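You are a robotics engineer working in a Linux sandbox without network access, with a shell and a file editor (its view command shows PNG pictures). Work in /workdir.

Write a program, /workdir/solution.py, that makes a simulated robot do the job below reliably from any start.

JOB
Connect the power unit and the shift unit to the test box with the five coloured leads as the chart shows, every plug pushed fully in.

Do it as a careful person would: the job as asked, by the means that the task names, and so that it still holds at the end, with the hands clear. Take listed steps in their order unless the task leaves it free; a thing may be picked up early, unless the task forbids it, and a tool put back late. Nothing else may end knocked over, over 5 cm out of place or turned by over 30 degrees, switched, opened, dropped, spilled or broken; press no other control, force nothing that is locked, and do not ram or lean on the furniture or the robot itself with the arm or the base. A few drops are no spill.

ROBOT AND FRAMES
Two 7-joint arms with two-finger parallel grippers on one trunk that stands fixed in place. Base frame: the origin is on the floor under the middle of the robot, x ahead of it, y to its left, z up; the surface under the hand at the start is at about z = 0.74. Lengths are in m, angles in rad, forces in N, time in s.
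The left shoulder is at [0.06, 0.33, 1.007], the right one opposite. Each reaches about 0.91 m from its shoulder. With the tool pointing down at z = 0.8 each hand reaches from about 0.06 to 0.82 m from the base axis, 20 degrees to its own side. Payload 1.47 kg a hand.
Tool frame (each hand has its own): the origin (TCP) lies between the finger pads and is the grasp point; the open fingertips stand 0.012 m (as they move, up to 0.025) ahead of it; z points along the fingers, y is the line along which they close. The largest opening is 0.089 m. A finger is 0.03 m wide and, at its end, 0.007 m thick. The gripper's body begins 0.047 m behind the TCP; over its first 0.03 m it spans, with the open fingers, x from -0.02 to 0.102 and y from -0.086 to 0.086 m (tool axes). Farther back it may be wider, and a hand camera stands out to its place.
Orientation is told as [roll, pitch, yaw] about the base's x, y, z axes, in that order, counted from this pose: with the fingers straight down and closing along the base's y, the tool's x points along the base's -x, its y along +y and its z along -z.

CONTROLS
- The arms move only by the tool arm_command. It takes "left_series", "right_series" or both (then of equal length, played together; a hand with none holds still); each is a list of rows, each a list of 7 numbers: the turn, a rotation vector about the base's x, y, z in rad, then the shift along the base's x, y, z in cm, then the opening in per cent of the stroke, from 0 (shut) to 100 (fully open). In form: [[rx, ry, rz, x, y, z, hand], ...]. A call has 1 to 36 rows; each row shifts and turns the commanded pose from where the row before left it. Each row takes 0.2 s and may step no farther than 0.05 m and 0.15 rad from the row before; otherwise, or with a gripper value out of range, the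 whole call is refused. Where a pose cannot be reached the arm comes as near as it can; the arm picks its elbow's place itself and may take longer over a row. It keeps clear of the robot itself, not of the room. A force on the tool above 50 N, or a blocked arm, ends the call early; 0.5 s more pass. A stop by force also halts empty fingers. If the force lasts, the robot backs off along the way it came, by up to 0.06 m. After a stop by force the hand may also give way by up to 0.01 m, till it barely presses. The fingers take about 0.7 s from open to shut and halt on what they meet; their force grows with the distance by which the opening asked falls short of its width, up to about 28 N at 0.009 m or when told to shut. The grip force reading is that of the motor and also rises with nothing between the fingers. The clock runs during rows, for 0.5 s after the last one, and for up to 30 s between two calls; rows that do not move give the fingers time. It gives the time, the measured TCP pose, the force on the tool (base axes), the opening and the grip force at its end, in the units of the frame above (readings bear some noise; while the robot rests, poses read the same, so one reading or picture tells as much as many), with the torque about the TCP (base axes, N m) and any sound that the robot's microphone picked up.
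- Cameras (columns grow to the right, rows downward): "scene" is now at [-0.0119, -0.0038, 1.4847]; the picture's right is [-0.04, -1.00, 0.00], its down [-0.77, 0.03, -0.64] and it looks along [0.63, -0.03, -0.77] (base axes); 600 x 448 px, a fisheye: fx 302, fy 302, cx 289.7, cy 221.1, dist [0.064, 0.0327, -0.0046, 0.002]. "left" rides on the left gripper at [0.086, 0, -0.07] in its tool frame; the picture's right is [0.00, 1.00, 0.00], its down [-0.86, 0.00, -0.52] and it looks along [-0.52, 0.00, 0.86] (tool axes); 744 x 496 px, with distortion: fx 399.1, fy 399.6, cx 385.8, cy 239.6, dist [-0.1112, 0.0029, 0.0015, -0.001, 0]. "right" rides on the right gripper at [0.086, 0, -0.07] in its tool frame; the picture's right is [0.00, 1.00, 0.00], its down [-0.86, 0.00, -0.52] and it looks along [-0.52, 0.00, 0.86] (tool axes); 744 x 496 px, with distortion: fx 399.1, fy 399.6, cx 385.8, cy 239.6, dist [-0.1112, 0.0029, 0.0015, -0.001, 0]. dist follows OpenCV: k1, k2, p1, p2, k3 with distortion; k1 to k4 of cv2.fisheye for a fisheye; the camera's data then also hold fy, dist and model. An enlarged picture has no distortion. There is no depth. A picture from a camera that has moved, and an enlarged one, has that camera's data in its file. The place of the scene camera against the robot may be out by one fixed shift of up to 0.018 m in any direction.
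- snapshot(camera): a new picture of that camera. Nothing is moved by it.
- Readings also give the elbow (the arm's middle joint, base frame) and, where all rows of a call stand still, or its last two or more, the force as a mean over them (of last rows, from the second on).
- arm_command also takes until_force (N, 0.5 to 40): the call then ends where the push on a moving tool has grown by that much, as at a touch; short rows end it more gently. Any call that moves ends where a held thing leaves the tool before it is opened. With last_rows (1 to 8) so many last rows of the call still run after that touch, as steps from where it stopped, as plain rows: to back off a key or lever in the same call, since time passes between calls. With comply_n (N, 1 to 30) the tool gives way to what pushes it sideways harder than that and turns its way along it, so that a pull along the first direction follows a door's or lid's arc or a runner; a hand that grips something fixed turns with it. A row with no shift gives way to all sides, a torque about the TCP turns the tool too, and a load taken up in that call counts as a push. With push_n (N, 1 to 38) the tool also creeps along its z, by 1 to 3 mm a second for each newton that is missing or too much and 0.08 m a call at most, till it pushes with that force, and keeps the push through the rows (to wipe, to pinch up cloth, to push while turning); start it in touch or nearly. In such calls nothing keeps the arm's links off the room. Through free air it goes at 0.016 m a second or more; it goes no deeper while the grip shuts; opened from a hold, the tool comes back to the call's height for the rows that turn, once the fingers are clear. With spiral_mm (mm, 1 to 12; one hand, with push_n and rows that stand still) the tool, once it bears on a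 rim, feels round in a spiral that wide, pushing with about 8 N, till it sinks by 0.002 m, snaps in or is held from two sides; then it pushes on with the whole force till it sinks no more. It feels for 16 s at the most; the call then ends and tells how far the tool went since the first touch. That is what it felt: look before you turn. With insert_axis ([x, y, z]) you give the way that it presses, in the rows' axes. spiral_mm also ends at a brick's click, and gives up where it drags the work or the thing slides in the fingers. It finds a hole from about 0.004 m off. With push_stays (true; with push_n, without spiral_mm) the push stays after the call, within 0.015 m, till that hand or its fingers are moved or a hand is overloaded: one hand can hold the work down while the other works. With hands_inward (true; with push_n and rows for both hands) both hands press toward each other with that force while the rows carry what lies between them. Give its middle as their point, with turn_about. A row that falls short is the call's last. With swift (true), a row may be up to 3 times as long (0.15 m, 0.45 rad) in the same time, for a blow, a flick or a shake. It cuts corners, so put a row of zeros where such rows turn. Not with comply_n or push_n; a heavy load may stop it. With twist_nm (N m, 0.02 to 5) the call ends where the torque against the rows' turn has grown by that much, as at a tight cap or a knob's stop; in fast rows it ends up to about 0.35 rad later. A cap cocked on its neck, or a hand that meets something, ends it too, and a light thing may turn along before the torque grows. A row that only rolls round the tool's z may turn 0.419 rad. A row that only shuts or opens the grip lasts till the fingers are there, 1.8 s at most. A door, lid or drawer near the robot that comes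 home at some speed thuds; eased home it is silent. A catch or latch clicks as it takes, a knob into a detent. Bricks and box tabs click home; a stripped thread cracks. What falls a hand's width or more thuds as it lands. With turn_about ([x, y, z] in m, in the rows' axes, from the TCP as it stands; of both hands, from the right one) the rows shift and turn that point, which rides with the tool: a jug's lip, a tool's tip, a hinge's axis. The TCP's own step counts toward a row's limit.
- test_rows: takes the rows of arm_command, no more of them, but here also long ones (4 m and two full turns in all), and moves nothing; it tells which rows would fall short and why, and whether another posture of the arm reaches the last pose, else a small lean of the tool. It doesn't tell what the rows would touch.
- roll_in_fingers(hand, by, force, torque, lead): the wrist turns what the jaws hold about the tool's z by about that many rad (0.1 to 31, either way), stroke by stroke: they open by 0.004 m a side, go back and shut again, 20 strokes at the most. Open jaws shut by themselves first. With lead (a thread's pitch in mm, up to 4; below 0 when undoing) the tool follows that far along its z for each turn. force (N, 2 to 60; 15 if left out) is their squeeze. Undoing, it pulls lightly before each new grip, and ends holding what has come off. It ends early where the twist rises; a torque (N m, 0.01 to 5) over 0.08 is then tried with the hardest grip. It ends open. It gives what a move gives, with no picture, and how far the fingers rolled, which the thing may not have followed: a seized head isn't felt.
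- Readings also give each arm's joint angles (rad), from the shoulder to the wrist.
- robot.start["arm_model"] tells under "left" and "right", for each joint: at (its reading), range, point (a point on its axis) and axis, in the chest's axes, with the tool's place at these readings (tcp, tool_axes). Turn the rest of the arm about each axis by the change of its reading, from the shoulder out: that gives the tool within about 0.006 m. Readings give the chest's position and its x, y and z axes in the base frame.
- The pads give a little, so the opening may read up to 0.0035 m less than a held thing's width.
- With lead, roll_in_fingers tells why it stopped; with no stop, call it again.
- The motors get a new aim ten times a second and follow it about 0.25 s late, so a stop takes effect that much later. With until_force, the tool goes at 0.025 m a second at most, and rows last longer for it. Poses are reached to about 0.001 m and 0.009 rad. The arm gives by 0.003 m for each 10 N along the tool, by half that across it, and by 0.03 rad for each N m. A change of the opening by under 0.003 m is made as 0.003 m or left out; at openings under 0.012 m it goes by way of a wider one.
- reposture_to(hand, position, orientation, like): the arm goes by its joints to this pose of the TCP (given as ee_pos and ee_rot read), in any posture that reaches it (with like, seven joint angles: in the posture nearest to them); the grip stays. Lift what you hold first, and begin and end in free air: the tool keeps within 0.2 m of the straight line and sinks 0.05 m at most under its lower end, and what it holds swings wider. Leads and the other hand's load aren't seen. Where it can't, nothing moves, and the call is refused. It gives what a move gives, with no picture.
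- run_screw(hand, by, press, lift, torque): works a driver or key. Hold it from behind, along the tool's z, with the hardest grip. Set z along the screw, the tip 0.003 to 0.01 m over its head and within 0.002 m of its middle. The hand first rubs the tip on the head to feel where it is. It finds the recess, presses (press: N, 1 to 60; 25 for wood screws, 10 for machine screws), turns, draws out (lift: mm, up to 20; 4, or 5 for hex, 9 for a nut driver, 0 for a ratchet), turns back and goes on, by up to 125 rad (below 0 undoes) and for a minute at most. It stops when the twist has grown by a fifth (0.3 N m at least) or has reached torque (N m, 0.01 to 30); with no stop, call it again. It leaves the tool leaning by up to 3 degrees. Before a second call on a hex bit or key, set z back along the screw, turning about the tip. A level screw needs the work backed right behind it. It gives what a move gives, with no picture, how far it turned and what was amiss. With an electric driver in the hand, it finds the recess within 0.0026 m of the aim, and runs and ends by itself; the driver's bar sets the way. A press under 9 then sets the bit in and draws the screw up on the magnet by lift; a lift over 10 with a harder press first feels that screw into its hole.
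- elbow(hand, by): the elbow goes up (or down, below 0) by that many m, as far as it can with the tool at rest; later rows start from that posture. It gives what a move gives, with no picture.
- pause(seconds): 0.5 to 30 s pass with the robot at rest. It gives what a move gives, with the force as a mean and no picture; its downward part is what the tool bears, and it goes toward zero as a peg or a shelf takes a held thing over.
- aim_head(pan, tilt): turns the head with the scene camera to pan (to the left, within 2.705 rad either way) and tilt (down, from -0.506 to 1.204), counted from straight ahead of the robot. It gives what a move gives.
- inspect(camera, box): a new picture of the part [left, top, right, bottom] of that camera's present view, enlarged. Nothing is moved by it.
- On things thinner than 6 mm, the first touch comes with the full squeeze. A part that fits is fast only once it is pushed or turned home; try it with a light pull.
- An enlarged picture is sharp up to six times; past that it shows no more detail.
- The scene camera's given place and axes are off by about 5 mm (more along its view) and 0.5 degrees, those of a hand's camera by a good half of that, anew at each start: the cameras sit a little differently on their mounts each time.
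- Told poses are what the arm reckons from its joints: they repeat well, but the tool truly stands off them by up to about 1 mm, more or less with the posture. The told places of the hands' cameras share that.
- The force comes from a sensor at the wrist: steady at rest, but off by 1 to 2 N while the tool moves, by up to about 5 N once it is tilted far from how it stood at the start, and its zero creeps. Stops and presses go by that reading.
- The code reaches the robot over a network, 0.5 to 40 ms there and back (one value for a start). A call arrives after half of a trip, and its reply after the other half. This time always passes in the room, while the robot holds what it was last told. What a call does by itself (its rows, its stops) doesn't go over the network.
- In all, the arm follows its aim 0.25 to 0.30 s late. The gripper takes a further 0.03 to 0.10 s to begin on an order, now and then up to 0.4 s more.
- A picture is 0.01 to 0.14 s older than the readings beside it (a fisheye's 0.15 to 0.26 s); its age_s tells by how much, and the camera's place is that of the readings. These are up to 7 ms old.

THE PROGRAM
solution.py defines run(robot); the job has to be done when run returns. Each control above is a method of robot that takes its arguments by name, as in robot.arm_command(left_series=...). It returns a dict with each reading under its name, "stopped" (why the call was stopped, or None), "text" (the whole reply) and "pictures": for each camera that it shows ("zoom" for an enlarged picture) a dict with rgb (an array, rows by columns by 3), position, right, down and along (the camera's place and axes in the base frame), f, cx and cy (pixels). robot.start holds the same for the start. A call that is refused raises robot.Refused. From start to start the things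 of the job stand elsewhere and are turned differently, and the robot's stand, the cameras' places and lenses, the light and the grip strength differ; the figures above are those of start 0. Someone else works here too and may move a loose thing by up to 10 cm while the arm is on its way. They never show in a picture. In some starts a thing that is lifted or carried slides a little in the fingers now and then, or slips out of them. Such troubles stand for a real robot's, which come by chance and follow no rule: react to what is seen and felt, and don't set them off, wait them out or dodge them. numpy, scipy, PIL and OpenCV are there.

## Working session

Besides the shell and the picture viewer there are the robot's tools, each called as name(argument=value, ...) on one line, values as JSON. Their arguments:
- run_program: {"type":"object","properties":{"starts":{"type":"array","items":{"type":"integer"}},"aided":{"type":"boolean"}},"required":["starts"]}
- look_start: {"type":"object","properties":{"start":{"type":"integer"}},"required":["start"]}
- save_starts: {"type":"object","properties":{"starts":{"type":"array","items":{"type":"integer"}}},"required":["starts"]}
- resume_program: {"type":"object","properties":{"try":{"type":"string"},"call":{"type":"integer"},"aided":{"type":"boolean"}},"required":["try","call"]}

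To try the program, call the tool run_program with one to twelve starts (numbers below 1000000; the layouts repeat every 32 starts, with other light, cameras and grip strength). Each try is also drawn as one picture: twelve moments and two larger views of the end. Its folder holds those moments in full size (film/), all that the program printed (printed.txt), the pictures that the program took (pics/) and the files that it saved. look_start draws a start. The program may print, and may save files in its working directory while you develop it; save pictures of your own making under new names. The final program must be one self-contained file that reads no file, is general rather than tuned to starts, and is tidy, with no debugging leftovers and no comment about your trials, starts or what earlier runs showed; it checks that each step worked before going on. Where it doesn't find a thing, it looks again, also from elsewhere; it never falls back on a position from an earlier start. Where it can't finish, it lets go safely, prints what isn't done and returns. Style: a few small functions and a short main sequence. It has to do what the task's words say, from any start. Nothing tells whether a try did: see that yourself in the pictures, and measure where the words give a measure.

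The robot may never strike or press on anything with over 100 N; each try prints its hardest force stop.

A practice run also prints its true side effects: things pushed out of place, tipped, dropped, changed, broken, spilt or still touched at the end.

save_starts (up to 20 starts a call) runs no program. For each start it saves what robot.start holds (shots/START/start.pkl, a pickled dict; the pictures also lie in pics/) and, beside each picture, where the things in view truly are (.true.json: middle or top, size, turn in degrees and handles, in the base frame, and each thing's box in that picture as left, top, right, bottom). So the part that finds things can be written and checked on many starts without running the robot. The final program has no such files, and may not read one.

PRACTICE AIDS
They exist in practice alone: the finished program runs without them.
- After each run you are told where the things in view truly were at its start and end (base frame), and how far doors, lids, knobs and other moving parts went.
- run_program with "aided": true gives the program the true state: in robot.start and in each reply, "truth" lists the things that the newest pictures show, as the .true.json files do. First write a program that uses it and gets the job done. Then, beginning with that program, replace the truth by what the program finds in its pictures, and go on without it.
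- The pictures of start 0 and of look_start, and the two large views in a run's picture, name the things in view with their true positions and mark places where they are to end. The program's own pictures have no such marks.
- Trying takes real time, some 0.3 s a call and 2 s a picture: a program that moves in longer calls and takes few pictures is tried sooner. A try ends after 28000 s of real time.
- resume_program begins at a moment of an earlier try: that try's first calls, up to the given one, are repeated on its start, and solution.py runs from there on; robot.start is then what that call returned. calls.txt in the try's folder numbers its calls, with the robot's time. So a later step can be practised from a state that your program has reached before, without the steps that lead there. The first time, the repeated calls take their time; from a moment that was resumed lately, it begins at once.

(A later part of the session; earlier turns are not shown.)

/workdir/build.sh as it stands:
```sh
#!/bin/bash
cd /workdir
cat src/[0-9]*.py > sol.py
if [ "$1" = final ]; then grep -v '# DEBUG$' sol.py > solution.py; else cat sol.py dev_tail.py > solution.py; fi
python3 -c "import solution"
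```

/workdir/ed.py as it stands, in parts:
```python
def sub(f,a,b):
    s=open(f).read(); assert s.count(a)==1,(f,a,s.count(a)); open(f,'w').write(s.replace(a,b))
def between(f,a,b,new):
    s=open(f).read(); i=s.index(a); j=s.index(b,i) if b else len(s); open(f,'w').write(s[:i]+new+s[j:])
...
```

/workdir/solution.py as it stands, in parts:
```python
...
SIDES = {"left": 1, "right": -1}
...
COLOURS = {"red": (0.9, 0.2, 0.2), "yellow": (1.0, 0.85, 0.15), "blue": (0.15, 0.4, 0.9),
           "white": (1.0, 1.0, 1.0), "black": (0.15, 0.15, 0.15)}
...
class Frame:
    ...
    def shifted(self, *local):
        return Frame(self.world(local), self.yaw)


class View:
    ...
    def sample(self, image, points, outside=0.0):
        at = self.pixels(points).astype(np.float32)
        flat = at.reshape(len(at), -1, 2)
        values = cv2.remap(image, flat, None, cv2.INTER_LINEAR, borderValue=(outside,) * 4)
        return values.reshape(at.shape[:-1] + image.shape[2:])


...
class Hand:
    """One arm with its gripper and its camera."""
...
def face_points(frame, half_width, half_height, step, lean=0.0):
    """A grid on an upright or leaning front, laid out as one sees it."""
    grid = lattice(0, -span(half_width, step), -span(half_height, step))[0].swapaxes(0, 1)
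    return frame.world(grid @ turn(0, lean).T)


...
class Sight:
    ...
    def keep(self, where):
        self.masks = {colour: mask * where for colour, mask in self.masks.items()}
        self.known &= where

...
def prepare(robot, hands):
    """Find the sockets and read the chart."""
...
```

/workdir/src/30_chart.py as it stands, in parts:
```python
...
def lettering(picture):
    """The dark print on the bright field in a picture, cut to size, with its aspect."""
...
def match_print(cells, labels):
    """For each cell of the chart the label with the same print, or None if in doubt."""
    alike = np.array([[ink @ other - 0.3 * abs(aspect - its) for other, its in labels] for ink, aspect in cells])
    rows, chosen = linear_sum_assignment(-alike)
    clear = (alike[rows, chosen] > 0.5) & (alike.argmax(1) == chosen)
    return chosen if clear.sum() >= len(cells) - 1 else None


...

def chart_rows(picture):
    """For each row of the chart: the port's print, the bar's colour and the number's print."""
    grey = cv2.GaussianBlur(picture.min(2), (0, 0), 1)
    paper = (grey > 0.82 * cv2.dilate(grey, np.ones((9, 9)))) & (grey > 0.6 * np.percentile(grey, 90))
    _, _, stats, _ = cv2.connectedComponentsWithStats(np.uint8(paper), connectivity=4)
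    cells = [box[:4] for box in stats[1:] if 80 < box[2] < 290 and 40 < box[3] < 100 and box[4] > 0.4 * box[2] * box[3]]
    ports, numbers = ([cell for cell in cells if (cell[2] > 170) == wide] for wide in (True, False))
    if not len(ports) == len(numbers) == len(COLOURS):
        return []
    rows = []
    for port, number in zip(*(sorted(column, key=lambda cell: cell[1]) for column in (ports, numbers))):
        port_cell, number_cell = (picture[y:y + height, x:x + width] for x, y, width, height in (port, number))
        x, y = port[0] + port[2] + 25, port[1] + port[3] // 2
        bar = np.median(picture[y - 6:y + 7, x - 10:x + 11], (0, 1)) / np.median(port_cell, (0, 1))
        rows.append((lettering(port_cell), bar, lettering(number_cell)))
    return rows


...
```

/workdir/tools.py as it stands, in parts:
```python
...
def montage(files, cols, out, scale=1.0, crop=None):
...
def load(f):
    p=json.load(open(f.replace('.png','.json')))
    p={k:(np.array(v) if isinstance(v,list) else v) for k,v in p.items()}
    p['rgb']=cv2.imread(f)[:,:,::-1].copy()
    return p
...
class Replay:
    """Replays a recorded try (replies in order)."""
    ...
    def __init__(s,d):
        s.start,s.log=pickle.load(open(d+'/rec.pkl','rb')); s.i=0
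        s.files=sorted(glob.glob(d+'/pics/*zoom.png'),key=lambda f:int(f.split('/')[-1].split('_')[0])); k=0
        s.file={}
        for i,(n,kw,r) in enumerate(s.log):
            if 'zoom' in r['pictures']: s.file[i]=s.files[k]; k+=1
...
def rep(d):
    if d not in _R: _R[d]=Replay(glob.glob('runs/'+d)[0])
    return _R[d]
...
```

```bash
cd /workdir && ls runs | tail -30; ls runs/037_start70 runs/037_start70/pics | head -100; cat view.py brief.py t8.py t13.py
```

```text
031_start38
031_start39
031_start40
031_start41
032_start0
033_start40
033_start42
033_start43
033_start44
033_start45
033_start48
033_start49
033_start50
033_start51
033_start79
034_start34
034_start82
035_start114
035_start82
036_start82
037_start111
037_start142
037_start146
037_start174
037_start178
037_start210
037_start68
037_start70
037_start72
037_start82
runs/037_start70:
calls.txt
film
film.png
log.txt
pics
printed.txt
rec.pkl
solution.py

runs/037_start70/pics:
000_left.json
000_left.png
000_right.json
000_right.png
000_scene.json
000_scene.png
006_zoom.json
006_zoom.png
010_zoom.json
010_zoom.png
012_zoom.json
012_zoom.png
014_zoom.json
014_zoom.png
017_zoom.json
017_zoom.png
019_zoom.json
019_zoom.png
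021_zoom.json
021_zoom.png
026_zoom.json
026_zoom.png
029_zoom.json
029_zoom.png
031_zoom.json
031_zoom.png
033_zoom.json
033_zoom.png
036_zoom.json
036_zoom.png
038_zoom.json
038_zoom.png
043_zoom.json
043_zoom.png
046_zoom.json
046_zoom.png
050_zoom.json
050_zoom.png
053_zoom.json
053_zoom.png
056_zoom.json
056_zoom.png
060_zoom.json
060_zoom.png
from tools import *
import re,sys
d=sys.argv[1]; txt=open('runs/%s/log.txt'%d).read(); y0,y1=map(float,sys.argv[2:4])
ns=[int(re.findall(r' (\d+)(?= |$)',l.split('->')[-1])[-1]) for l in txt.splitlines() if l.startswith('PLUG')]
ims=[]
for k in map(int,sys.argv[4:]):
    im=ortho(d,ns[k],y0,y1,0.01)[:260].copy(); cv2.putText(im,str(k),(5,250),0,.8,(0,0,255),2); ims.append(im)
montage(ims,4,'view/a.png')
import sys,re,glob
# one line per attempt, only for attempts with something unusual
for d in sorted(glob.glob('runs/%s_*'%sys.argv[1])):
    if len(sys.argv)>2 and d.split('start')[1] not in sys.argv[2:]: continue
    txt=open(d+'/log.txt').read(); print('==',d); last=None
    for k,b in enumerate(txt.split('PLUG ')[1:]):
        L=[l.strip() for l in b.splitlines() if not re.match(r'\s*(loose|effort|cpu|!)',l)]
        def odd(l):
            m=re.search(r'truth d=\[(.*?)\] dyaw=(\S+) tilt=(\d+)',l)
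            if l.startswith('check'): return float(l.split()[2])>1.5 or abs(float(l.split()[3]))>3
            if m and (max(abs(float(x)) for x in m[1].split())>2.4 or abs(float(m[2]))>3 or abs(int(m[3])-90)>2): return True
            if l.startswith('grasp'): return 'ok' not in l
            if l.startswith('down'): return 'None' not in l or abs(float(l.split()[1]))>0.002
            if l.startswith('width'): return abs(float(l.split()[1])-0.018)>0.0006
            if l.startswith('pushed'): return 'snap' not in l or 'pushed 22' not in l
            if l.startswith('fit'): return float(l.split()[2])<0.94
            return not l.startswith(('peek','close'))
        O=[l for l in L[1:] if odd(l)]
        key=L[0][:18]+str([o[:8] for o in O])
        if O and key!=last:
            O=[re.sub(r' +',' ',re.sub(r'(\d\.\d{3})\d+',r'\1',re.sub(r"truth |stopped in row \d+ \(\w+ hand\): |; the commanded pose is now the measured one|the force on the tool changed by as much as was asked.*? got|\['heard: snap'\]$",'',l)))[:110] for l in O]
            print(k,re.sub(r'(\d\.\d{3})\d+',r'\1',L[0]),'|',' | '.join(O))
        last=key
# offline: survey + planning on recorded pictures
import sys,time,re,io,contextlib
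from tools import *
import solution as S
from solution import *
np.set_printoptions(precision=3,suppress=True,linewidth=200)
class T: truth=None; n=0
S.REC=T
def setup(d):
    r=rep(d); r.i=0; job=prepare(r,[Hand(r,s) for s in SIDES]); job.pushed={s:None for s in job.wiring}; return r,job
def feed(job,r,n):
    ks=sorted(r.file)
    a,b=[(a,b) for a,b in zip(ks,ks[1:]) if b==a+1 and r.log[a][1]['camera']=='left' and r.log[b][1]['camera']=='right' and b<n][-1]
    T.truth=(r.log[a][2].get('truth') or [])+(r.log[b][2].get('truth') or [])
    for h,i in zip(job.hands,(a,b)):
        h.go=lambda *a,**k:True
        h.look=lambda p,i=i,h=h:View(r.reply(i)['pictures']['zoom']).correct(h.mount)
    job.survey()
def closeup(job,r,n,plug):
    i=min(k for k in r.file if k>=n); h=job.hands[r.log[i][1]['camera']=='right']
    h.look=lambda p:View(r.reply(i)['pictures']['zoom']).correct(h.mount)
    return close_look(job,h,plug,0,True)
def case(d,n):
    r,job=setup(d); t=time.time()
    with contextlib.redirect_stdout(io.StringIO()): feed(job,r,n); nx=next_plug(job)
    m=re.search(r'PLUG (\w+) \w+ \[(.*?)\] .* %d '%n,open('runs/%s/log.txt'%d).read()); at=np.array(m[2].split(),float)
    print(d,n,len(job.filled),len(job.loose),'next',nx.colour,job.panel.local(nx.place)[:2])
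    p=min([p for p in job.loose if p.colour==m[1]],key=lambda p:np.linalg.norm(job.panel.local(p.place)[:2]-at))
    p,g=closeup(job,r,n,p)
    if g: print('   spot',1000*(free_spot(job,p,p.frame.yaw,g if g.use in ('drag','slide') else None).place-p.place)[:2],round(time.time()-t,1))
if __name__=='__main__':
    for a in sys.argv[1:]: d,n=a.split(':'); case(d,int(n))
from t8 import *
ims=[]; keep={}
op=S.plan_grasp
def pg(job,plug,options,cables):
    g=op(job,plug,options,cables); keep.update(plug=plug,tail=[plug],cables=cables,g=g,solid=job.outlines_but(plug)); return g
S.plan_grasp=pg
ob=S.Job.on_bench
def onb(s,v,g): keep['view']=v; return ob(s,v,g)
S.Job.on_bench=onb
for a in sys.argv[1:]:
    d,n=a.split(':'); keep.clear()
    with contextlib.redirect_stdout(io.StringIO()): case(d,int(n))
    v=keep['view']; im=v.rgb[:,:,::-1].astype(np.uint8).copy()
    def dots(P,c,r=1):
        for p in v.pixels(np.array(P).reshape(-1,3)): cv2.circle(im,tuple(int(x) for x in p),r,c,-1)
    if 'plug' in keep:
        C=keep['cables']; dots(C[C[:,2]>BENCH+0.014],(255,0,255),2); dots(C[C[:,2]<=BENCH+0.014],(0,255,255),2)
        dots(keep['solid'],(0,0,255),2); dots([f.place for f in keep['tail']],(0,255,0),4); dots(keep['plug'].outline(),(255,128,0),2)
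        g=keep['g']
        if g: cv2.polylines(im,[np.int32(v.pixels(g.frame.world([[.015,.02,0],[.015,-.02,0],[-.015,-.02,0],[-.015,.02,0]])))],True,(0,128,255),2)
    im=im[::-1,::-1]; s=450/im.shape[0]; im=cv2.resize(im,None,fx=s,fy=s,interpolation=cv2.INTER_AREA); w=im.shape[1]; im=im[:,max(0,w//2-200):w//2+200].copy()
    cv2.putText(im,a,(5,445),0,.5,(0,0,255),2); ims.append(im)
montage(ims,4,'view/a.png')
```

```bash
cd /workdir && cat > /tmp/c.py <<'E'
from tools import *
import solution as S
from solution import *
class T: truth=None; n=0
S.REC=T
r=rep('037_start70'); r.i=0
pics=[]
oc=S.chart_picture
def cp(*a):
    p=oc(*a); pics.append(p); return p
S.chart_picture=cp
ocr=S.chart_rows
def cr(p):
    x=ocr(p); print('rows',len(x)); return x
S.chart_rows=cr
om=S.match_print
def mp(cells,labels):
    alike = np.array([[ink @ other - 0.3 * abs(aspect - its) for other, its in labels] for ink, aspect in cells])
    print(alike.round(2)); return om(cells,labels)
S.match_print=mp
try: prepare(r,[Hand(r,s) for s in SIDES])
except Exception as e: print(e)
montage([p[:,:,::-1].astype(np.uint8) for p in pics],3,'view/a.png',0.6)
E
PYTHONPATH=.:$PYTHONPATH python3 /tmp/c.py
```

```text
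rows 0
rows 0
rows 0
the chart cannot be read
```

View /workdir/view/a.png

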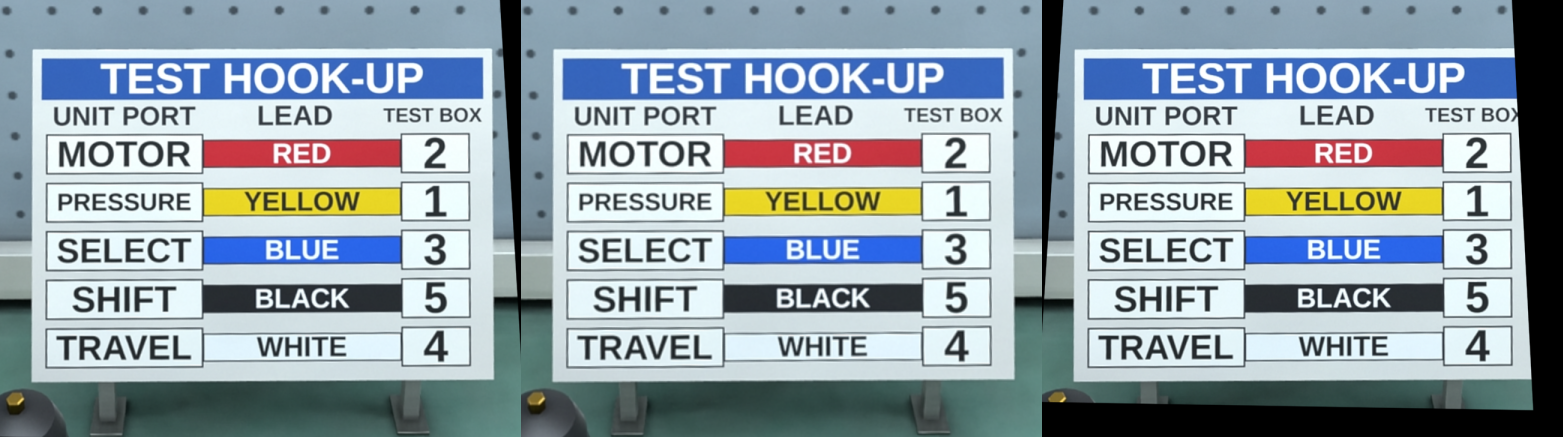

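```bash
cd /workdir && cat > /tmp/c2.py <<'E'
from tools import *
import solution as S, pickle, os
from solution import *
class T: truth=None; n=0
S.REC=T
out={}
class Stop(Exception): pass
import glob
seen=set()
for d in sorted(glob.glob('runs/0[2-3]*_start*'))[::-1]:
    st=d.split('start')[1]
    if st in seen or not os.path.exists(d+'/rec.pkl'): continue
    try:
        r=Replay(d); pics=[]
        oc=S.chart_picture; orc=S.read_chart; keep={}
        def cp(*a):
            p=oc(*a); pics.append(p); return p
        def rc(robot,views,sockets):
            keep['labels']=[[view.sample(view.rgb, face_points(socket.shifted(0, 0, 0.0205), 0.0225, 0.008, 0.0003)) for socket in box] for view, box in zip(views, sockets)]
            return orc(robot,views,sockets)
        S.chart_picture=cp; S.read_chart=rc
        try: prepare(r,[Hand(r,s) for s in SIDES])
        except Exception as e: print(d,repr(e))
        S.chart_picture=oc; S.read_chart=orc
        if pics: out[st]=([p.astype(np.uint8) for p in pics],keep['labels']); seen.add(st)
    except Exception as e: print(d,'x',repr(e))
pickle.dump(out,open('charts.pkl','wb')); print(len(out),{k:len(v[0]) for k,v in out.items()})
E
time PYTHONPATH=.:$PYTHONPATH python3 /tmp/c2.py 2>&1 | tail -30
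```

```text
runs/037_start70 Trouble('the chart cannot be read')
runs/032_start0 AssertionError((2, 'test_rows', 'aim_head'))
runs/021_start7 KeyError('left')
runs/020_start7 KeyError('left')
45 {'82': 1, '72': 1, '70': 3, '68': 1, '210': 3, '178': 1, '174': 1, '146': 1, '142': 1, '111': 1, '114': 1, '79': 1, '51': 1, '50': 1, '49': 1, '48': 1, '45': 1, '44': 1, '43': 1, '42': 1, '40': 1, '41': 1, '39': 1, '38': 1, '37': 1, '36': 1, '35': 1, '34': 3, '32': 1, '97': 1, '78': 1, '65': 2, '46': 1, '14': 1, '110': 1, '47': 1, '33': 1, '16': 1, '1': 1, '4': 1, '19': 1, '18': 1, '17': 1, '15': 1, '12': 1}
real	1m8.726s
user	1m16.161s
sys	0m3.483s
```

```bash
cd /workdir && cat > /tmp/c3.py <<'E'
from tools import *
import solution as S, pickle
from solution import *
D=pickle.load(open('charts.pkl','rb'))
ims=[]
for k,(pics,labels) in D.items():
    for p in pics:
        picture=p.astype(np.float32)
        grey = cv2.GaussianBlur(picture.min(2), (0, 0), 1)
        paper = (grey > 0.82 * cv2.dilate(grey, np.ones((9, 9)))) & (grey > 0.6 * np.percentile(grey, 90))
        _, _, stats, _ = cv2.connectedComponentsWithStats(np.uint8(paper), connectivity=4)
        cells = [box[:4] for box in stats[1:] if 80 < box[2] < 290 and 40 < box[3] < 100 and box[4] > 0.4 * box[2] * box[3]]
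        if len(cells)!=10:
            print(k,[tuple(c.tolist()) for c in cells])
            im=cv2.cvtColor(np.uint8(paper)*255,cv2.COLOR_GRAY2BGR)
            for x,y,w,h in cells: cv2.rectangle(im,(x,y),(x+w,y+h),(0,0,255),3)
            ims.append(im)
montage(ims,4,'view/a.png',0.45)
E
PYTHONPATH=.:$PYTHONPATH python3 /tmp/c3.py
```

```text
70 [(0, 0, 242, 56), (671, 225, 109, 60), (80, 226, 256, 62), (671, 306, 109, 60), (80, 307, 256, 61), (672, 386, 109, 60), (79, 387, 257, 62), (672, 466, 109, 61), (79, 468, 257, 62), (672, 547, 110, 61), (79, 549, 257, 62)]
70 [(0, 0, 228, 45), (670, 225, 109, 60), (80, 226, 255, 61), (671, 305, 109, 60), (80, 307, 255, 61), (671, 385, 109, 61), (79, 387, 256, 62), (672, 466, 108, 61), (79, 468, 256, 61), (672, 547, 109, 60), (79, 549, 256, 61)]
70 [(36, 0, 193, 58), (671, 225, 108, 60), (80, 226, 256, 61), (671, 305, 109, 60), (80, 307, 255, 61), (671, 385, 109, 61), (80, 387, 256, 61), (671, 466, 109, 60), (79, 468, 256, 61), (672, 546, 109, 61), (79, 549, 257, 61)]
210 [(0, 0, 109, 66), (71, 223, 254, 61), (660, 227, 110, 61), (71, 303, 254, 61), (660, 307, 109, 61), (70, 382, 254, 62), (659, 387, 110, 61), (70, 463, 253, 62), (659, 468, 110, 61), (69, 543, 254, 62), (659, 548, 109, 61)]
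210 [(0, 0, 123, 63), (71, 223, 254, 61), (660, 227, 109, 61), (71, 303, 253, 61), (660, 307, 109, 60), (70, 382, 254, 62), (659, 387, 110, 61), (69, 462, 254, 62), (659, 468, 109, 60), (69, 543, 254, 61), (659, 548, 109, 60)]
34 [(0, 0, 222, 77), (82, 224, 255, 61), (673, 224, 109, 60), (82, 305, 255, 60), (673, 305, 110, 59), (81, 385, 256, 60), (673, 385, 110, 60), (674, 465, 109, 60), (81, 466, 256, 60), (81, 546, 256, 60), (674, 546, 109, 60)]
34 [(0, 0, 231, 75), (82, 224, 255, 60), (673, 224, 110, 60), (81, 305, 256, 60), (674, 305, 109, 59), (81, 385, 256, 60), (674, 385, 109, 60), (674, 465, 109, 61), (81, 466, 256, 60), (81, 546, 256, 61), (674, 546, 109, 60)]
65 [(693, 0, 176, 69), (669, 230, 110, 61), (89, 233, 243, 62), (670, 311, 109, 61), (81, 314, 252, 62), (670, 392, 110, 61), (77, 395, 256, 62), (671, 473, 110, 61), (77, 476, 256, 62), (672, 554, 110, 61), (77, 557, 257, 63)]
65 [(624, 0, 245, 75), (670, 230, 109, 61), (76, 233, 256, 62), (670, 311, 109, 60), (76, 314, 256, 62), (671, 392, 109, 61), (76, 395, 257, 62), (671, 473, 110, 61), (76, 476, 257, 62), (672, 554, 110, 61), (76, 557, 257, 62)]
```

View /workdir/view/a.png

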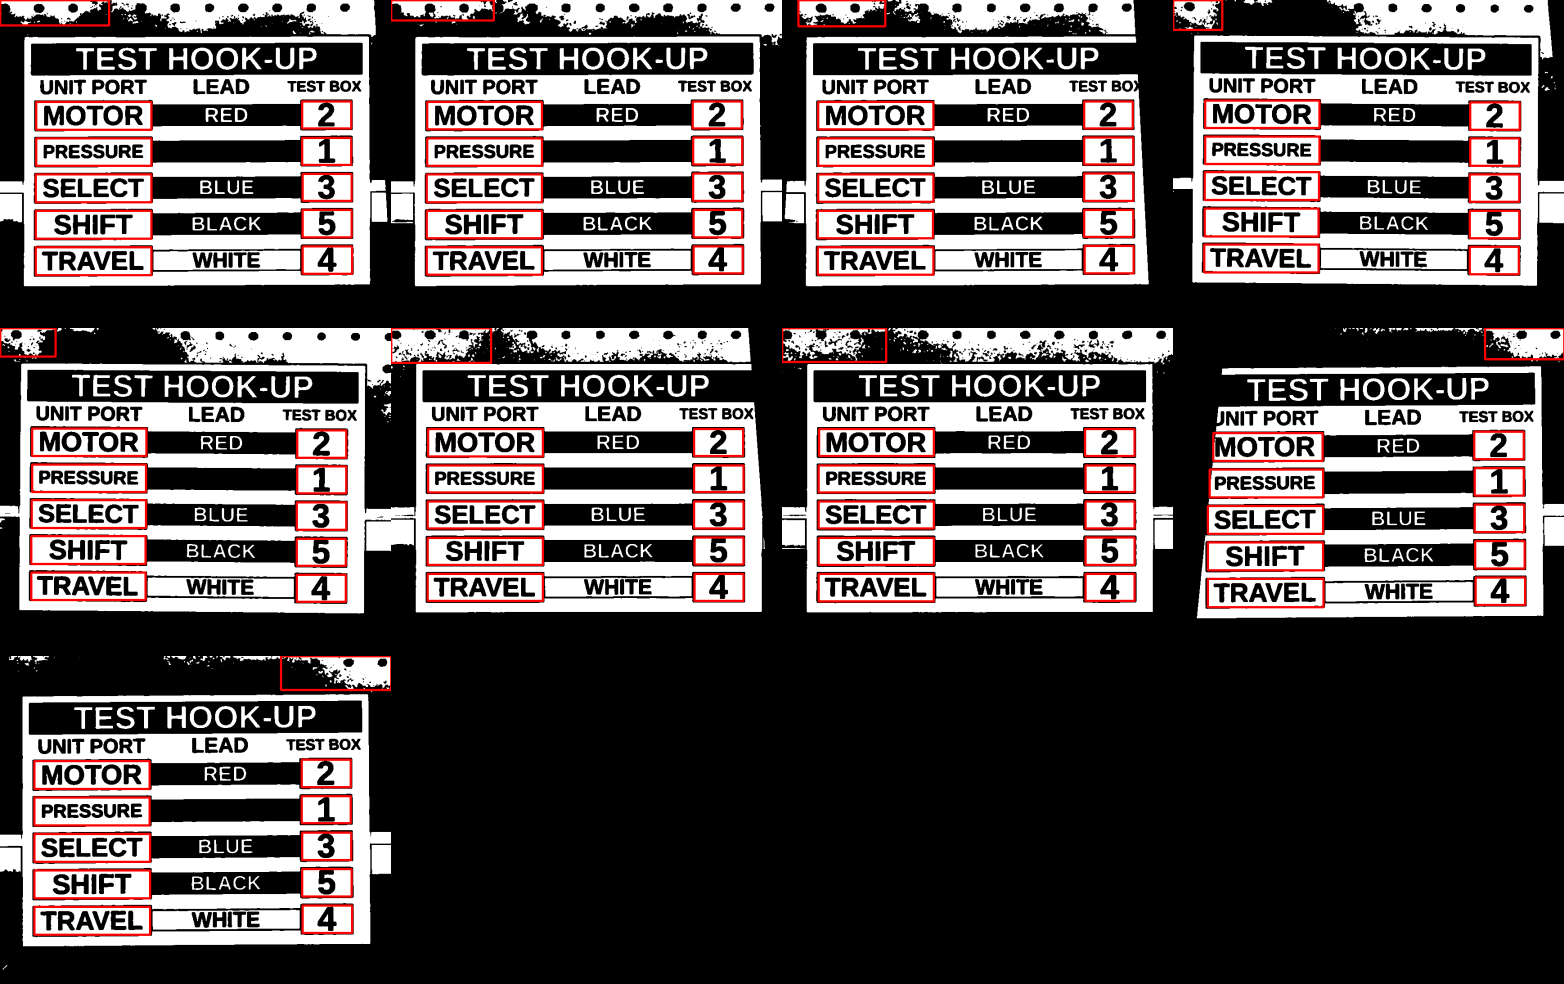

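```bash
cd /workdir && cat > /tmp/e.py <<'E'
from ed import *
between(C,'def chart_rows(picture):','    rows = []\n','''def chart_columns(picture):
    """The boxes (x, y, width, height) of the chart's wide cells and of its narrow ones, from the top down."""
    grey = cv2.GaussianBlur(picture.min(2), (0, 0), 1)
    for level in (0.82, 0.88, 0.75, 0.92):
        paper = (grey > level * cv2.dilate(grey, np.ones((9, 9)))) & (grey > 0.55 * np.percentile(grey, 90))
        boxes = cv2.connectedComponentsWithStats(np.uint8(paper), connectivity=4)[2][1:, :4]
        boxes = boxes[(boxes[:, 2] > 80) & (boxes[:, 2] < 290) & (boxes[:, 3] > 40) & (boxes[:, 3] < 100)]
        alike = cdist(boxes[:, [0, 2, 3]], boxes[:, [0, 2, 3]]) < 15
        cells = sorted(boxes[alike.sum(1) >= 3], key=lambda cell: cell[1])
        columns = [[cell for cell in cells if (cell[2] > 170) == wide] for wide in (True, False)]
        if all(len(column) == len(COLOURS) for column in columns):
            return columns
    return [], []


def chart_rows(picture):
    """For each row of the chart: the port's print, the bar's colour and the number's print."""
''')
sub(C,'for port, number in zip(*(sorted(column, key=lambda cell: cell[1]) for column in (ports, numbers))):','for port, number in zip(*chart_columns(picture)):')
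E
cat ed.py; PYTHONPATH=.:$PYTHONPATH python3 /tmp/e.py && ./build.sh && sed -n 38,75p src/30_chart.py
cat > /tmp/c3.py <<'E'
from tools import *
import solution as S, pickle
from solution import *
D=pickle.load(open('charts.pkl','rb'))
rng=np.random.default_rng(0)
for blur,noise in ((0,0),(1.5,3),(2.5,5)):
  res=[]
  for k,(pics,labels) in D.items():
    for p in pics:
        picture=p.astype(np.float32)
        if blur: picture=cv2.GaussianBlur(picture+rng.normal(0,noise*3,picture.shape).astype(np.float32),(0,0),blur)
        rows=chart_rows(picture)
        if not rows: print(blur,k,'no rows'); continue
        L=[[lettering(l) for l in box] for box in labels]
        names,bars,numbers=zip(*rows); m=[]
        for cells,lab in ((names,L[1]+L[2]),(numbers,L[0])):
            A=np.array([[ink @ other - 0.3 * abs(aspect - its) for other, its in lab] for ink, aspect in cells])
            c=match_print(cells,lab); s=np.sort(A,1); m+=[s[:,-1].min(),(s[:,-1]-s[:,-2]).min()]
            res.append(tuple(c.tolist()) if c is not None else None)
        _, colours = linear_sum_assignment(np.linalg.norm(np.array(bars)[:, None] - list(COLOURS.values()), axis=2))
        res.append(tuple(colours.tolist()))
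        if min(m[0],m[2])<0.7 or min(m[1],m[3])<0.1: print(blur,k,np.round(m,2))
  from collections import Counter
  print(blur,Counter(res))
E
PYTHONPATH=.:$PYTHONPATH python3 /tmp/c3.py
```

```text
def sub(f,a,b):
    s=open(f).read(); assert s.count(a)==1,(f,a,s.count(a)); open(f,'w').write(s.replace(a,b))
def between(f,a,b,new):
    s=open(f).read(); i=s.index(a); j=s.index(b,i) if b else len(s); open(f,'w').write(s[:i]+new+s[j:])
B,PA,C,P,L,H,M=('src/%s.py'%n for n in ('10_base','20_panel','30_chart','40_plugs','50_plan','60_hands','90_main'))
    local = wall.local(points[title])
    width = np.ptp(local[:, 1])
    middle = wall.shifted(0, local[:, 1].min() + width / 2, local[:, 2].max() - 0.42 * width)
    view = head_view(robot, middle.place, wide * width / np.linalg.norm(middle.place - view.place))
    return view.sample(view.rgb, face_points(middle, 0.62 * width, 0.52 * width, width / 700, CHART_LEAN))


def chart_columns(picture):
    """The boxes (x, y, width, height) of the chart's wide cells and of its narrow ones, from the top down."""
    grey = cv2.GaussianBlur(picture.min(2), (0, 0), 1)
    for level in (0.82, 0.88, 0.75, 0.92):
        paper = (grey > level * cv2.dilate(grey, np.ones((9, 9)))) & (grey > 0.55 * np.percentile(grey, 90))
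        boxes = cv2.connectedComponentsWithStats(np.uint8(paper), connectivity=4)[2][1:, :4]
        boxes = boxes[(boxes[:, 2] > 80) & (boxes[:, 2] < 290) & (boxes[:, 3] > 40) & (boxes[:, 3] < 100)]
        alike = cdist(boxes[:, [0, 2, 3]], boxes[:, [0, 2, 3]]) < 15
        cells = sorted(boxes[alike.sum(1) >= 3], key=lambda cell: cell[1])
        columns = [[cell for cell in cells if (cell[2] > 170) == wide] for wide in (True, False)]
        if all(len(column) == len(COLOURS) for column in columns):
            return columns
    return [], []


def chart_rows(picture):
    """For each row of the chart: the port's print, the bar's colour and the number's print."""
    rows = []
    for port, number in zip(*chart_columns(picture)):
        port_cell, number_cell = (picture[y:y + height, x:x + width] for x, y, width, height in (port, number))
        x, y = port[0] + port[2] + 25, port[1] + port[3] // 2
        bar = np.median(picture[y - 6:y + 7, x - 10:x + 11], (0, 1)) / np.median(port_cell, (0, 1))
        rows.append((lettering(port_cell), bar, lettering(number_cell)))
    return rows


def read_chart(robot, views, sockets):
    """The colour of the lead that belongs in each socket."""
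    inputs, ports = sockets[0], sockets[1] + sockets[2]
    labels = [[socket_label(view, socket) for socket in box] for view, box in zip(views, sockets)]
    for wide in (0.62, 0.75, 0.55):
0 65 no rows
0 Counter({(0, 1, 2, 3, 4): 51, (1, 0, 2, 4, 3): 51, (0, 1, 2, 4, 3): 51})
1.5 65 no rows
1.5 Counter({(0, 1, 2, 3, 4): 51, (1, 0, 2, 4, 3): 51, (0, 1, 2, 4, 3): 51})
2.5 82 no rows
2.5 72 no rows
2.5 70 [0.88 0.84 0.05 0.01]
2.5 70 no rows
2.5 70 no rows
2.5 68 no rows
2.5 210 no rows
2.5 210 no rows
2.5 210 no rows
2.5 178 [0.77 0.78 0.13 0.  ]
2.5 174 no rows
2.5 146 no rows
2.5 142 no rows
2.5 111 [0.89 0.85 0.24 0.05]
2.5 114 no rows
2.5 79 no rows
2.5 51 no rows
2.5 50 no rows
2.5 49 no rows
2.5 48 no rows
2.5 45 no rows
2.5 44 no rows
2.5 43 no rows
2.5 42 no rows
2.5 40 no rows
2.5 41 [0.8  0.77 0.13 0.05]
2.5 39 no rows
2.5 38 no rows
2.5 37 no rows
2.5 36 no rows
2.5 35 no rows
2.5 34 no rows
2.5 34 [0.89 0.82 0.11 0.02]
2.5 34 [ 0.93  0.83 -0.12  0.  ]
2.5 32 no rows
2.5 97 no rows
2.5 78 no rows
2.5 65 no rows
2.5 65 [0.82 0.78 0.14 0.  ]
2.5 46 no rows
2.5 14 no rows
2.5 110 no rows
2.5 47 no rows
2.5 33 no rows
2.5 16 no rows
2.5 1 no rows
2.5 4 no rows
2.5 19 no rows
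2.5 18 no rows
2.5 17 no rows
2.5 15 no rows
2.5 12 no rows
2.5 Counter({(0, 1, 2, 3, 4): 7, None: 7, (0, 1, 2, 4, 3): 7})
```

```bash
cd /workdir && python3 brief.py 037 178 | cut -c1-230
```

```text
== runs/037_start178
2 yellow left [-0.055  0.004] 38 -> 0.091 86 | close [17.3 15.9] 1.3 0.78 d=[-11.9 -2.6 29. ] dyaw=-1 tilt=91
7 black right [-0.072 -0.298] -51 -> -0.245 180 | close [ 0.1 -0.2] 1.0 0.82 d=[2.5 0.4 0. ] dyaw=-0 tilt=90
8 white right [-0.099 -0.162] -35 -> -0.295 201 | swept [0.4 0.3] None
9 yellow left [-0.120  0.089] 63 -> 0.207 225 | swept [ 0.4 -0.2] None | hung [-1. -1.9 -1.5] [0.502 0.305 0.851]
10 yellow left [-0.06    0.002] 51 -> 0.091 251 | close [26.5 15.7] -173.8 0.65 d=[ 5.8 1.9 30. ] dyaw=175 tilt=93
11 unplug blue 261 | park [0.381 0.063] 0 | carry [0.375 0.062 0.767] [0.375 0.062 0.767] 0.018 | check blue -44.3 5.7 -0.05 d=[-48.5 15.1 -31.1] dyaw=9 tilt=90
12 yellow left [-0.062  0.039] -7 -> 0.091 277 | grasp (80, -53.0, -0.0, False, 'drag') | width 0.003 | shove [-50. 38.] [-50. 37.] | check blue -48.6 -28.9 -0.02 d=[-48.5 15.1 -31.1] dyaw=9 tilt=90
13 yellow left [-0.109  0.077] -12 -> 0.091 294 | check blue -37.6 -52.9 0.0 d=[-48.5 15.1 -31.1] dyaw=9 tilt=90
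14 blue left [-0.065  0.014 ] 11 -> 0.0 315 | close [0.7 1.3] -0.9 0.84 d=[-1.8 -1.1 4. ] dyaw=-1 tilt=90 | width 0.022 | check blue -47.4 -27.1 -0.02 d=[-48.5 16.1 -31.1] dyaw=10 tilt=90 | check white 1.6 -0.8 0.71 d=[ 0.4 -0.4 -
15 blue left [-0.065  0.015] 11 -> 0.0 330 | close [0.8 1.1] -0.7 0.83 d=[-2. -1.6 4. ] dyaw=-1 tilt=90 | width 0.022 | check blue -45.0 -21.2 -0.02 d=[-48.5 16.1 -31.1] dyaw=10 tilt=90
16 blue left [-0.065  0.015] 12 -> 0.0 345 | close [0.2 1. ] -1.2 0.84 d=[-1.6 -1.6 4. ] dyaw=-1 tilt=90 | grasp (73, -21.0, 0.0, False, 'lift') | width 0.022 | check blue -34.4 -3.5 -0.07 d=[-48.5 17.1 -31.1] dyaw=11 tilt=90
17 blue left [-0.064  0.016] 12 -> 0.0 360 | close [0. 0.9] -1.1 0.85 d=[-1.6 -1.3 4. ] dyaw=-0 tilt=90 | grasp (75, -38.0, 0.0, False, 'drag') | width 0.003 | shove [-25. -12.] [-26. -12.] | check blue -44.9 -21.1 -0.02 d=[-54.5 
18 blue left [-0.071   0.014] 10 -> 0.0 376 | close [0.6 0.6] -1.1 0.83 d=[-1.9 -0.5 4. ] dyaw=-0 tilt=90 | width 0.022 | check blue -47.2 -25.4 -0.02 d=[-54.5 15.1 -31.1] dyaw=9 tilt=90
19 unplug red 391 | park [0.406 0.146] 0 | check blue -66.0 -13.2 0.0 d=[-54.5 15.1 -31.1] dyaw=9 tilt=90 | check red -57.5 54.5 0.0 d=[-99.2 -0.3 -35.2] dyaw=-4 tilt=90
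20 blue left [-0.070  0.014] 11 -> 0.0 407 | close [0.5 1.6] -0.4 0.83 d=[-2.1 -2. 4. ] dyaw=-2 tilt=90 | width 0.022 | check red -48.6 43.0 -0.05 d=[-98.2 6.7 -35.2] dyaw=-1 tilt=90 | check white 1.7 -0.9 0.71 d=[ 0.4 -0.4 -0.1] 
21 blue left [-0.071   0.015] 12 -> 0.0 422 | close [1. 1.3] -0.7 0.83 d=[-2.2 -0.5 4. ] dyaw=-1 tilt=90 | width 0.022 | check blue -66.0 -13.2 0.0 d=[-54.5 17.1 -31.1] dyaw=11 tilt=90 | check red -48.6 41.8 -0.06 d=[-98.2 7.7 -35
22 blue left [-0.071  0.016] 13 -> 0.0 437 | close [0.6 1.3] -0.7 0.83 d=[-1.8 -1.8 4. ] dyaw=-1 tilt=90 | grasp (66, 3.0, 0.0, False, 'lift') | width 0.022 | check red -48.9 15.9 -0.06 d=[-98.2 8.7 -35.2] dyaw=0 tilt=90
23 blue left [-0.071  0.017] 14 -> 0.0 452 | close [1. 1.2] -0.9 0.83 d=[-1.6 -1.2 4. ] dyaw=-1 tilt=90 | grasp (75, -38.0, 0.0, False, 'drag') | width 0.003 | shove [-25. -12.] [-25. -11.] | check blue -66.0 -13.2 0.0 d=[-56.5 18
24 blue left [-0.073  0.017] 14 -> 0.0 468 | close [1. 1.] -0.9 0.84 d=[-2.3 -1. 4. ] dyaw=-1 tilt=90 | width 0.022 | check blue -58.6 -12.2 0.0 d=[-56.5 20.1 -31.1] dyaw=14 tilt=90 | check red -42.8 25.8 -0.05 d=[-96.2 11.7 -35.2
25 red left [-0.113  0.058] -3 -> 0.045 483 | check blue -35.2 -60.9 0.0 d=[-56.5 20.1 -31.1] dyaw=14 tilt=90 | check white 1.7 -0.8 0.7 d=[ 0.4 -0.4 -0.1] dyaw=1 tilt=89
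26 unplug red 504 | park [0.394 0.146] 0 | check blue -58.6 -12.2 0.0 d=[-56.5 20.1 -31.1] dyaw=14 tilt=90 | check red -45.4 22.9 -0.05 d=[-112.2 -2.4 -35.2] dyaw=-8 tilt=90
27 blue left [-0.073  0.018] 16 -> 0.0 520 | close [0.9 0.9] -1.0 0.84 d=[-2.1 -0.9 4. ] dyaw=-0 tilt=90 | width 0.022 | check red -47.5 26.4 -0.06 d=[-112.2 -2.4 -35.2] dyaw=-9 tilt=90
28 blue left [-0.073  0.019] 16 -> 0.0 535 | close [0.8 1.2] -1.1 0.84 d=[-1.6 -0.9 4. ] dyaw=-1 tilt=90 | swept [-0. -0.4] None | down 0.012  | check blue -66.0 -13.2 0.0 d=[-53.5 16.1 -31.1] dyaw=11 tilt=90 | check red -48.8 42.
29 blue left [-0.070  0.015] 13 -> 0.0 552 | close [1.1 1.4] -0.8 0.84 d=[-1.6 -1.9 4. ] dyaw=-1 tilt=90 | width 0.022 | check red -48.7 18.0 -0.07 d=[-112.2 -2.4 -35.2] dyaw=-9 tilt=90
30 blue left [-0.071  0.016] 14 -> 0.0 567 | close [1. 0.9] -0.8 0.83 d=[-1.9 -0.6 4. ] dyaw=-1 tilt=90 | swept [ 0. -0.6] None | down 0.012  | check blue -49.9 5.2 0.0 d=[-47.5 12.1 -31.1] dyaw=8 tilt=90 | check red -48.8 30.0 -0
31 red left [-0.129  0.045] -10 -> 0.045 584 | check blue -49.9 5.2 0.0 d=[-47.5 12.1 -31.1] dyaw=8 tilt=90
32 blue left [-0.063  0.011] 10 -> 0.0 605 | close [0.6 0.9] -1.1 0.83 d=[-2.1 -1.1 4. ] dyaw=-1 tilt=90 | grasp (66, 3.0, -0.0, False, 'lift') | width 0.022 | hung [-1.1 -0.1 -1.2] [0.462 0.113 0.803] | check blue -45.9 -22.4 -0.
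33 unplug red 622 | park [0.406 0.146] 0 | check blue -45.3 3.7 -0.05 d=[-47.5 13.1 -31.1] dyaw=9 tilt=90 | check red -49.7 29.8 -0.06 d=[-99.2 -3.3 -35.2] dyaw=-10 tilt=90
34 blue left [-0.064  0.012] 11 -> 0.0 638 | close [0.6 0.7] -1.1 0.84 d=[-1.8 -1.2 4. ] dyaw=-0 tilt=90 | width 0.022 | check red -49.3 28.6 -0.06 d=[-101.2 -1.3 -35.2] dyaw=-11 tilt=90 | check white 1.6 -0.9 0.7 d=[ 0.4 -0.4 -0.
35 blue left [-0.064  0.013] 12 -> 0.0 653 | close [1.1 1.1] -0.9 0.83 d=[-2.2 -1.2 4. ] dyaw=-1 tilt=90 | swept [-0.7 0.4] None | down 0.012  | check blue -49.9 5.2 0.0 d=[-45.5 12.1 -31.1] dyaw=8 tilt=90 | check red -49.6 30.4 -
36 blue left [-0.065  0.013] 7 -> 0.0 670 | close [ 2.5 -1.4] 1.7 0.82 d=[-1.2 -1.2 4. ] dyaw=-1 tilt=90 | width 0.022 | check blue -44.2 4.6 -0.05 d=[-45.5 13.1 -31.1] dyaw=9 tilt=90 | check red -49.6 31.3 -0.06 d=[-101.2 -1.3 -3
37 blue left [-0.062  0.012] 11 -> 0.0 685 | close [0.1 1.3] -1.0 0.83 d=[-1.4 -1.6 4. ] dyaw=-1 tilt=90 | swept [-0.4 -0.6] None | down 0.012  | check blue -42.0 8.5 -0.05 d=[-43.5 12.1 -31.1] dyaw=8 tilt=90 | check red -69.2 76.
38 red left [-0.117  0.045] -13 -> 0.045 702 | check blue -41.6 8.2 -0.05 d=[-43.5 12.1 -31.1] dyaw=8 tilt=90
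39 blue left [-0.059  0.011] 10 -> 0.0 723 | close [0.5 1.3] -0.7 0.83 d=[-2. -1.6 4. ] dyaw=-2 tilt=90 | grasp (73, -21.0, 0.0, False, 'lift') | width 0.022 | check blue -47.6 -26.7 -0.02 d=[-43.5 14.1 -31.1] dyaw=10 tilt=90
40 unplug red 738 | park [0.419 0.146] 0 | check red -47.0 -24.2 -0.03 d=[-85.2 -1.3 -35.2] dyaw=-6 tilt=90
41 blue left [-0.060  0.013] 12 -> 0.0 754 | close [0.9 0.9] -1.2 0.83 d=[-2. -1.2 4. ] dyaw=-1 tilt=90 | width 0.022 | check blue -44.9 4.1 -0.05 d=[-43.5 16.1 -31.1] dyaw=11 tilt=90 | check red -48.3 33.2 -0.06 d=[-85.2 5.7 -35.
42 blue left [-0.060  0.014] 13 -> 0.0 769 | close [1.1 1.1] -1.0 0.83 d=[-2.1 -0.9 4. ] dyaw=-1 tilt=90 | width 0.022 | check blue -44.8 4.6 -0.05 d=[-43.5 16.1 -31.1] dyaw=12 tilt=90 | check red -48.7 28.8 -0.06 d=[-85.2 7.7 -35
43 blue left [-0.060  0.015] 14 -> 0.0 784 | close [1.1 1.1] -1.0 0.83 d=[-1.8 -1.3 4. ] dyaw=-1 tilt=90 | grasp (66, 3.0, -0.0, False, 'lift') | width 0.022 | check red -81.8 41.1 0.0 d=[-84.2 7.7 -35.2] dyaw=-4 tilt=90
44 blue left [-0.060  0.016] 14 -> 0.0 799 | close [0.4 1.1] -1.1 0.85 d=[-2.1 -1. 4. ] dyaw=-1 tilt=90 | grasp (75, -38.0, -0.0, False, 'drag') | width 0.003 | shove [-25. -12.] [-26. -12.] | check red -49.4 30.0 -0.06 d=[-84.2 7
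45 red left [-0.101  0.055 ] -6 -> 0.045 815 | check blue -43.1 6.7 -0.05 d=[-51.5 12.1 -31.1] dyaw=10 tilt=90
46 blue left [-0.068  0.011] 11 -> 0.0 836 | close [0.8 0.9] -0.8 0.83 d=[-1.8 -0.9 4. ] dyaw=-1 tilt=90 | width 0.022 | check blue -46.4 -23.5 -0.03 d=[-51.5 13.1 -31.1] dyaw=10 tilt=90 | check white 1.6 -0.8 0.71 d=[ 0.4 -0.4 -0
47 unplug red 851 | park [0.406 0.146] 0 | carry [0.400 0.145 0.767] [0.400 0.145 0.767] 0.018 | check blue -56.6 -11.9 0.0 d=[-51.5 13.1 -31.1] dyaw=10 tilt=90 | check red -49.7 29.8 -0.06 d=[-97.2 -3.3 -35.2] dyaw=-9 tilt=90
48 blue left [-0.071  0.013] 9 -> 0.0 867 | close [ 3.2 -1. ] 2.4 0.82 d=[-1.4 -0.8 4. ] dyaw=-1 tilt=90 | width 0.022 | check blue -66.0 -13.2 0.0 d=[-51.5 14.1 -31.1] dyaw=11 tilt=90 | check red -49.9 27.7 -0.06 d=[-96.2 4.7 -35
49 blue left [-0.068  0.013] 13 -> 0.0 882 | close [0.3 0.5] -1.1 0.83 d=[-1.2 -0.7 4. ] dyaw=-1 tilt=90 | width 0.022 | check blue -58.6 -12.2 0.0 d=[-52.5 15.1 -31.1] dyaw=12 tilt=90 | check red -57.5 54.5 0.0 d=[-95.2 5.7 -35.2
50 blue left [-0.069  0.013] 14 -> 0.0 897 | close [1. 1.3] -0.8 0.83 d=[-2.2 -0.9 4. ] dyaw=-1 tilt=90 | grasp (66, 3.0, -0.0, False, 'lift') | width 0.022 | check red -49.1 40.1 -0.06 d=[-95.2 7.7 -35.2] dyaw=-6 tilt=90 | check 
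51 blue left [-0.069  0.015] 15 -> 0.0 912 | close [0.2 1.4] -1.1 0.84 d=[-1.2 -1. 4. ] dyaw=-1 tilt=90 | grasp (75, -38.0, -0.0, False, 'drag') | width 0.003 | shove [-25. -12.] [-26. -11.] | check blue -66.0 -13.2 0.0 d=[-50.5 1
52 red left [-0.112  0.055] -8 -> 0.045 928 | check blue -48.6 -28.2 -0.02 d=[-50.5 14.1 -31.1] dyaw=12 tilt=90
53 blue left [-0.067  0.013] 14 -> 0.0 949 | close [0.9 0.7] -1.4 0.84 d=[-2.1 -0.7 4. ] dyaw=-1 tilt=90 | width 0.022 | check blue -42.6 7.1 -0.05 d=[-50.5 15.1 -31.1] dyaw=13 tilt=90
54 unplug red 964 | park [0.406 0.146] 0 | check blue -58.6 -12.2 0.0 d=[-50.5 15.1 -31.1] dyaw=13 tilt=90 | check red -57.5 54.5 0.0 d=[-97.2 -3.3 -35.2] dyaw=-9 tilt=90
55 blue left [-0.067  0.013] 15 -> 0.0 980 | close [1. 1.4] -0.9 0.84 d=[-1.9 -1.4 4. ] dyaw=-1 tilt=90 | width 0.022 | check blue -66.0 -13.2 0.0 d=[-51.5 16.1 -31.1] dyaw=14 tilt=90 | check red -81.8 97.6 0.0 d=[-97.2 4.7 -35.2]
56 blue left [-0.068   0.015] 16 -> 0.0 995 | close [0.9 1. ] -1.0 0.83 d=[-2.3 -1.5 4. ] dyaw=-1 tilt=90 | width 0.022 | check blue -66.0 -13.2 0.0 d=[-51.5 17.1 -31.1] dyaw=15 tilt=90 | check red -48.8 18.1 -0.07 d=[-97.2 6.7 -3
57 blue left [-0.068  0.016] 17 -> 0.0 1010 | close [1. 1.] -1.1 0.84 d=[-2. -1.4 4. ] dyaw=-1 tilt=90 | grasp (66, 3.0, 0.0, False, 'lift') | width 0.022 | check red -48.4 18.1 -0.07 d=[-97.2 8.7 -35.2] dyaw=-5 tilt=90 | check wh
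58 blue left [-0.068  0.017] 17 -> 0.0 1025 | close [0.9 1.5] -0.7 0.84 d=[-1.5 -1.2 4. ] dyaw=-0 tilt=90 | grasp (75, -38.0, -0.0, False, 'drag') | width 0.003 | shove [-25. -12.] [-26. -11.] | check red -49.0 28.7 -0.06 d=[-97.2
59 red left [-0.114  0.055] -7 -> 0.045 1041 | check blue -33.7 -64.2 0.0 d=[-53.5 14.1 -31.1] dyaw=14 tilt=90 | check white 1.6 -0.8 0.7 d=[ 0.4 -0.4 -0.1] dyaw=1 tilt=90
60 blue left [-0.070  0.013] 15 -> 0.0 1062 | close [0.2 0.7] -1.1 0.84 d=[-1.3 -0.9 4. ] dyaw=-0 tilt=90 | width 0.022 | check blue -34.0 -10.2 -0.06 d=[-54.5 15.1 -31.1] dyaw=14 tilt=90
61 unplug red 1077 | park [0.406 0.146] 0 | carry [0.400 0.144 0.766] [0.400 0.145 0.766] 0.018 | check blue -66.0 -13.2 0.0 d=[-54.5 15.1 -31.1] dyaw=14 tilt=90 | check red -48.6 16.6 -0.05 d=[-97.2 -3.3 -35.2] dyaw=-9 tilt=90
62 blue left [-0.071  0.013] 16 -> 0.0 1093 | close [1.1 1. ] -1.1 0.83 d=[-2.2 -1. 4. ] dyaw=-1 tilt=90 | swept [-0. -0.1] None | down 0.011  | check red -49.6 30.4 -0.06 d=[-97.2 -3.3 -35.2] dyaw=-9 tilt=90 | check white 1.6 -0.
63 blue left [-0.071  0.011] 11 -> 0.0 1110 | close [ 4.1 -1.4] 1.2 0.82 d=[-1.6 -1.1 4. ] dyaw=-1 tilt=90 | width 0.022 | check blue -58.6 -12.2 0.0 d=[-51.5 12.1 -31.1] dyaw=12 tilt=90 | check red -49.3 29.7 -0.06 d=[-97.2 3.7 -
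64 blue left [-0.070  0.013] 12 -> 0.0 1125 | close [ 2.8 -1.6] 1.4 0.82 d=[-1.9 -1.2 4. ] dyaw=-1 tilt=90 | width 0.022 | check blue -56.6 -11.9 0.0 d=[-51.5 13.1 -31.1] dyaw=13 tilt=90 | check red -50.0 34.4 -0.06 d=[-97.2 3.7 -
65 blue left [-0.071  0.013] 12 -> 0.0 1140 | close [ 3. -1.5] 1.7 0.83 d=[-1.7 -0.8 4. ] dyaw=-1 tilt=90 | grasp (66, 3.0, -0.0, False, 'lift') | width 0.022 | check blue -66.0 -13.2 0.0 d=[-51.5 14.1 -31.1] dyaw=14 tilt=90 | che
67 blue left [-0.067  0.012] 16 -> 0.0 1176 | close [0.4 1. ] -1.1 0.84 d=[-1.8 -0.9 4. ] dyaw=-1 tilt=90 | grasp (75, -38.0, -0.0, False, 'drag') | width 0.003 | shove [-25. -12.] [-25. -11.] | check blue -48.0 55.6 0.0 d=[-48.5 
68 unplug red 1192 | park [0.406 0.146] 0 | check blue -48.3 38.3 -0.04 d=[-48.5 9.1 -31.1] dyaw=12 tilt=90 | check red -71.3 -11.6 0.0 d=[-97.2 -2.3 -35.2] dyaw=-9 tilt=90
69 blue left [-0.068  0.01  ] 11 -> 0.0 1208 | close [ 3.5 -1.7] 1.2 0.82 d=[-1.3 -1. 4. ] dyaw=-0 tilt=90 | width 0.022 | check blue -43.1 26.2 -0.05 d=[-49.5 10.1 -31.1] dyaw=12 tilt=90 | check red -49.4 29.6 -0.06 d=[-97.2 0.7 
```

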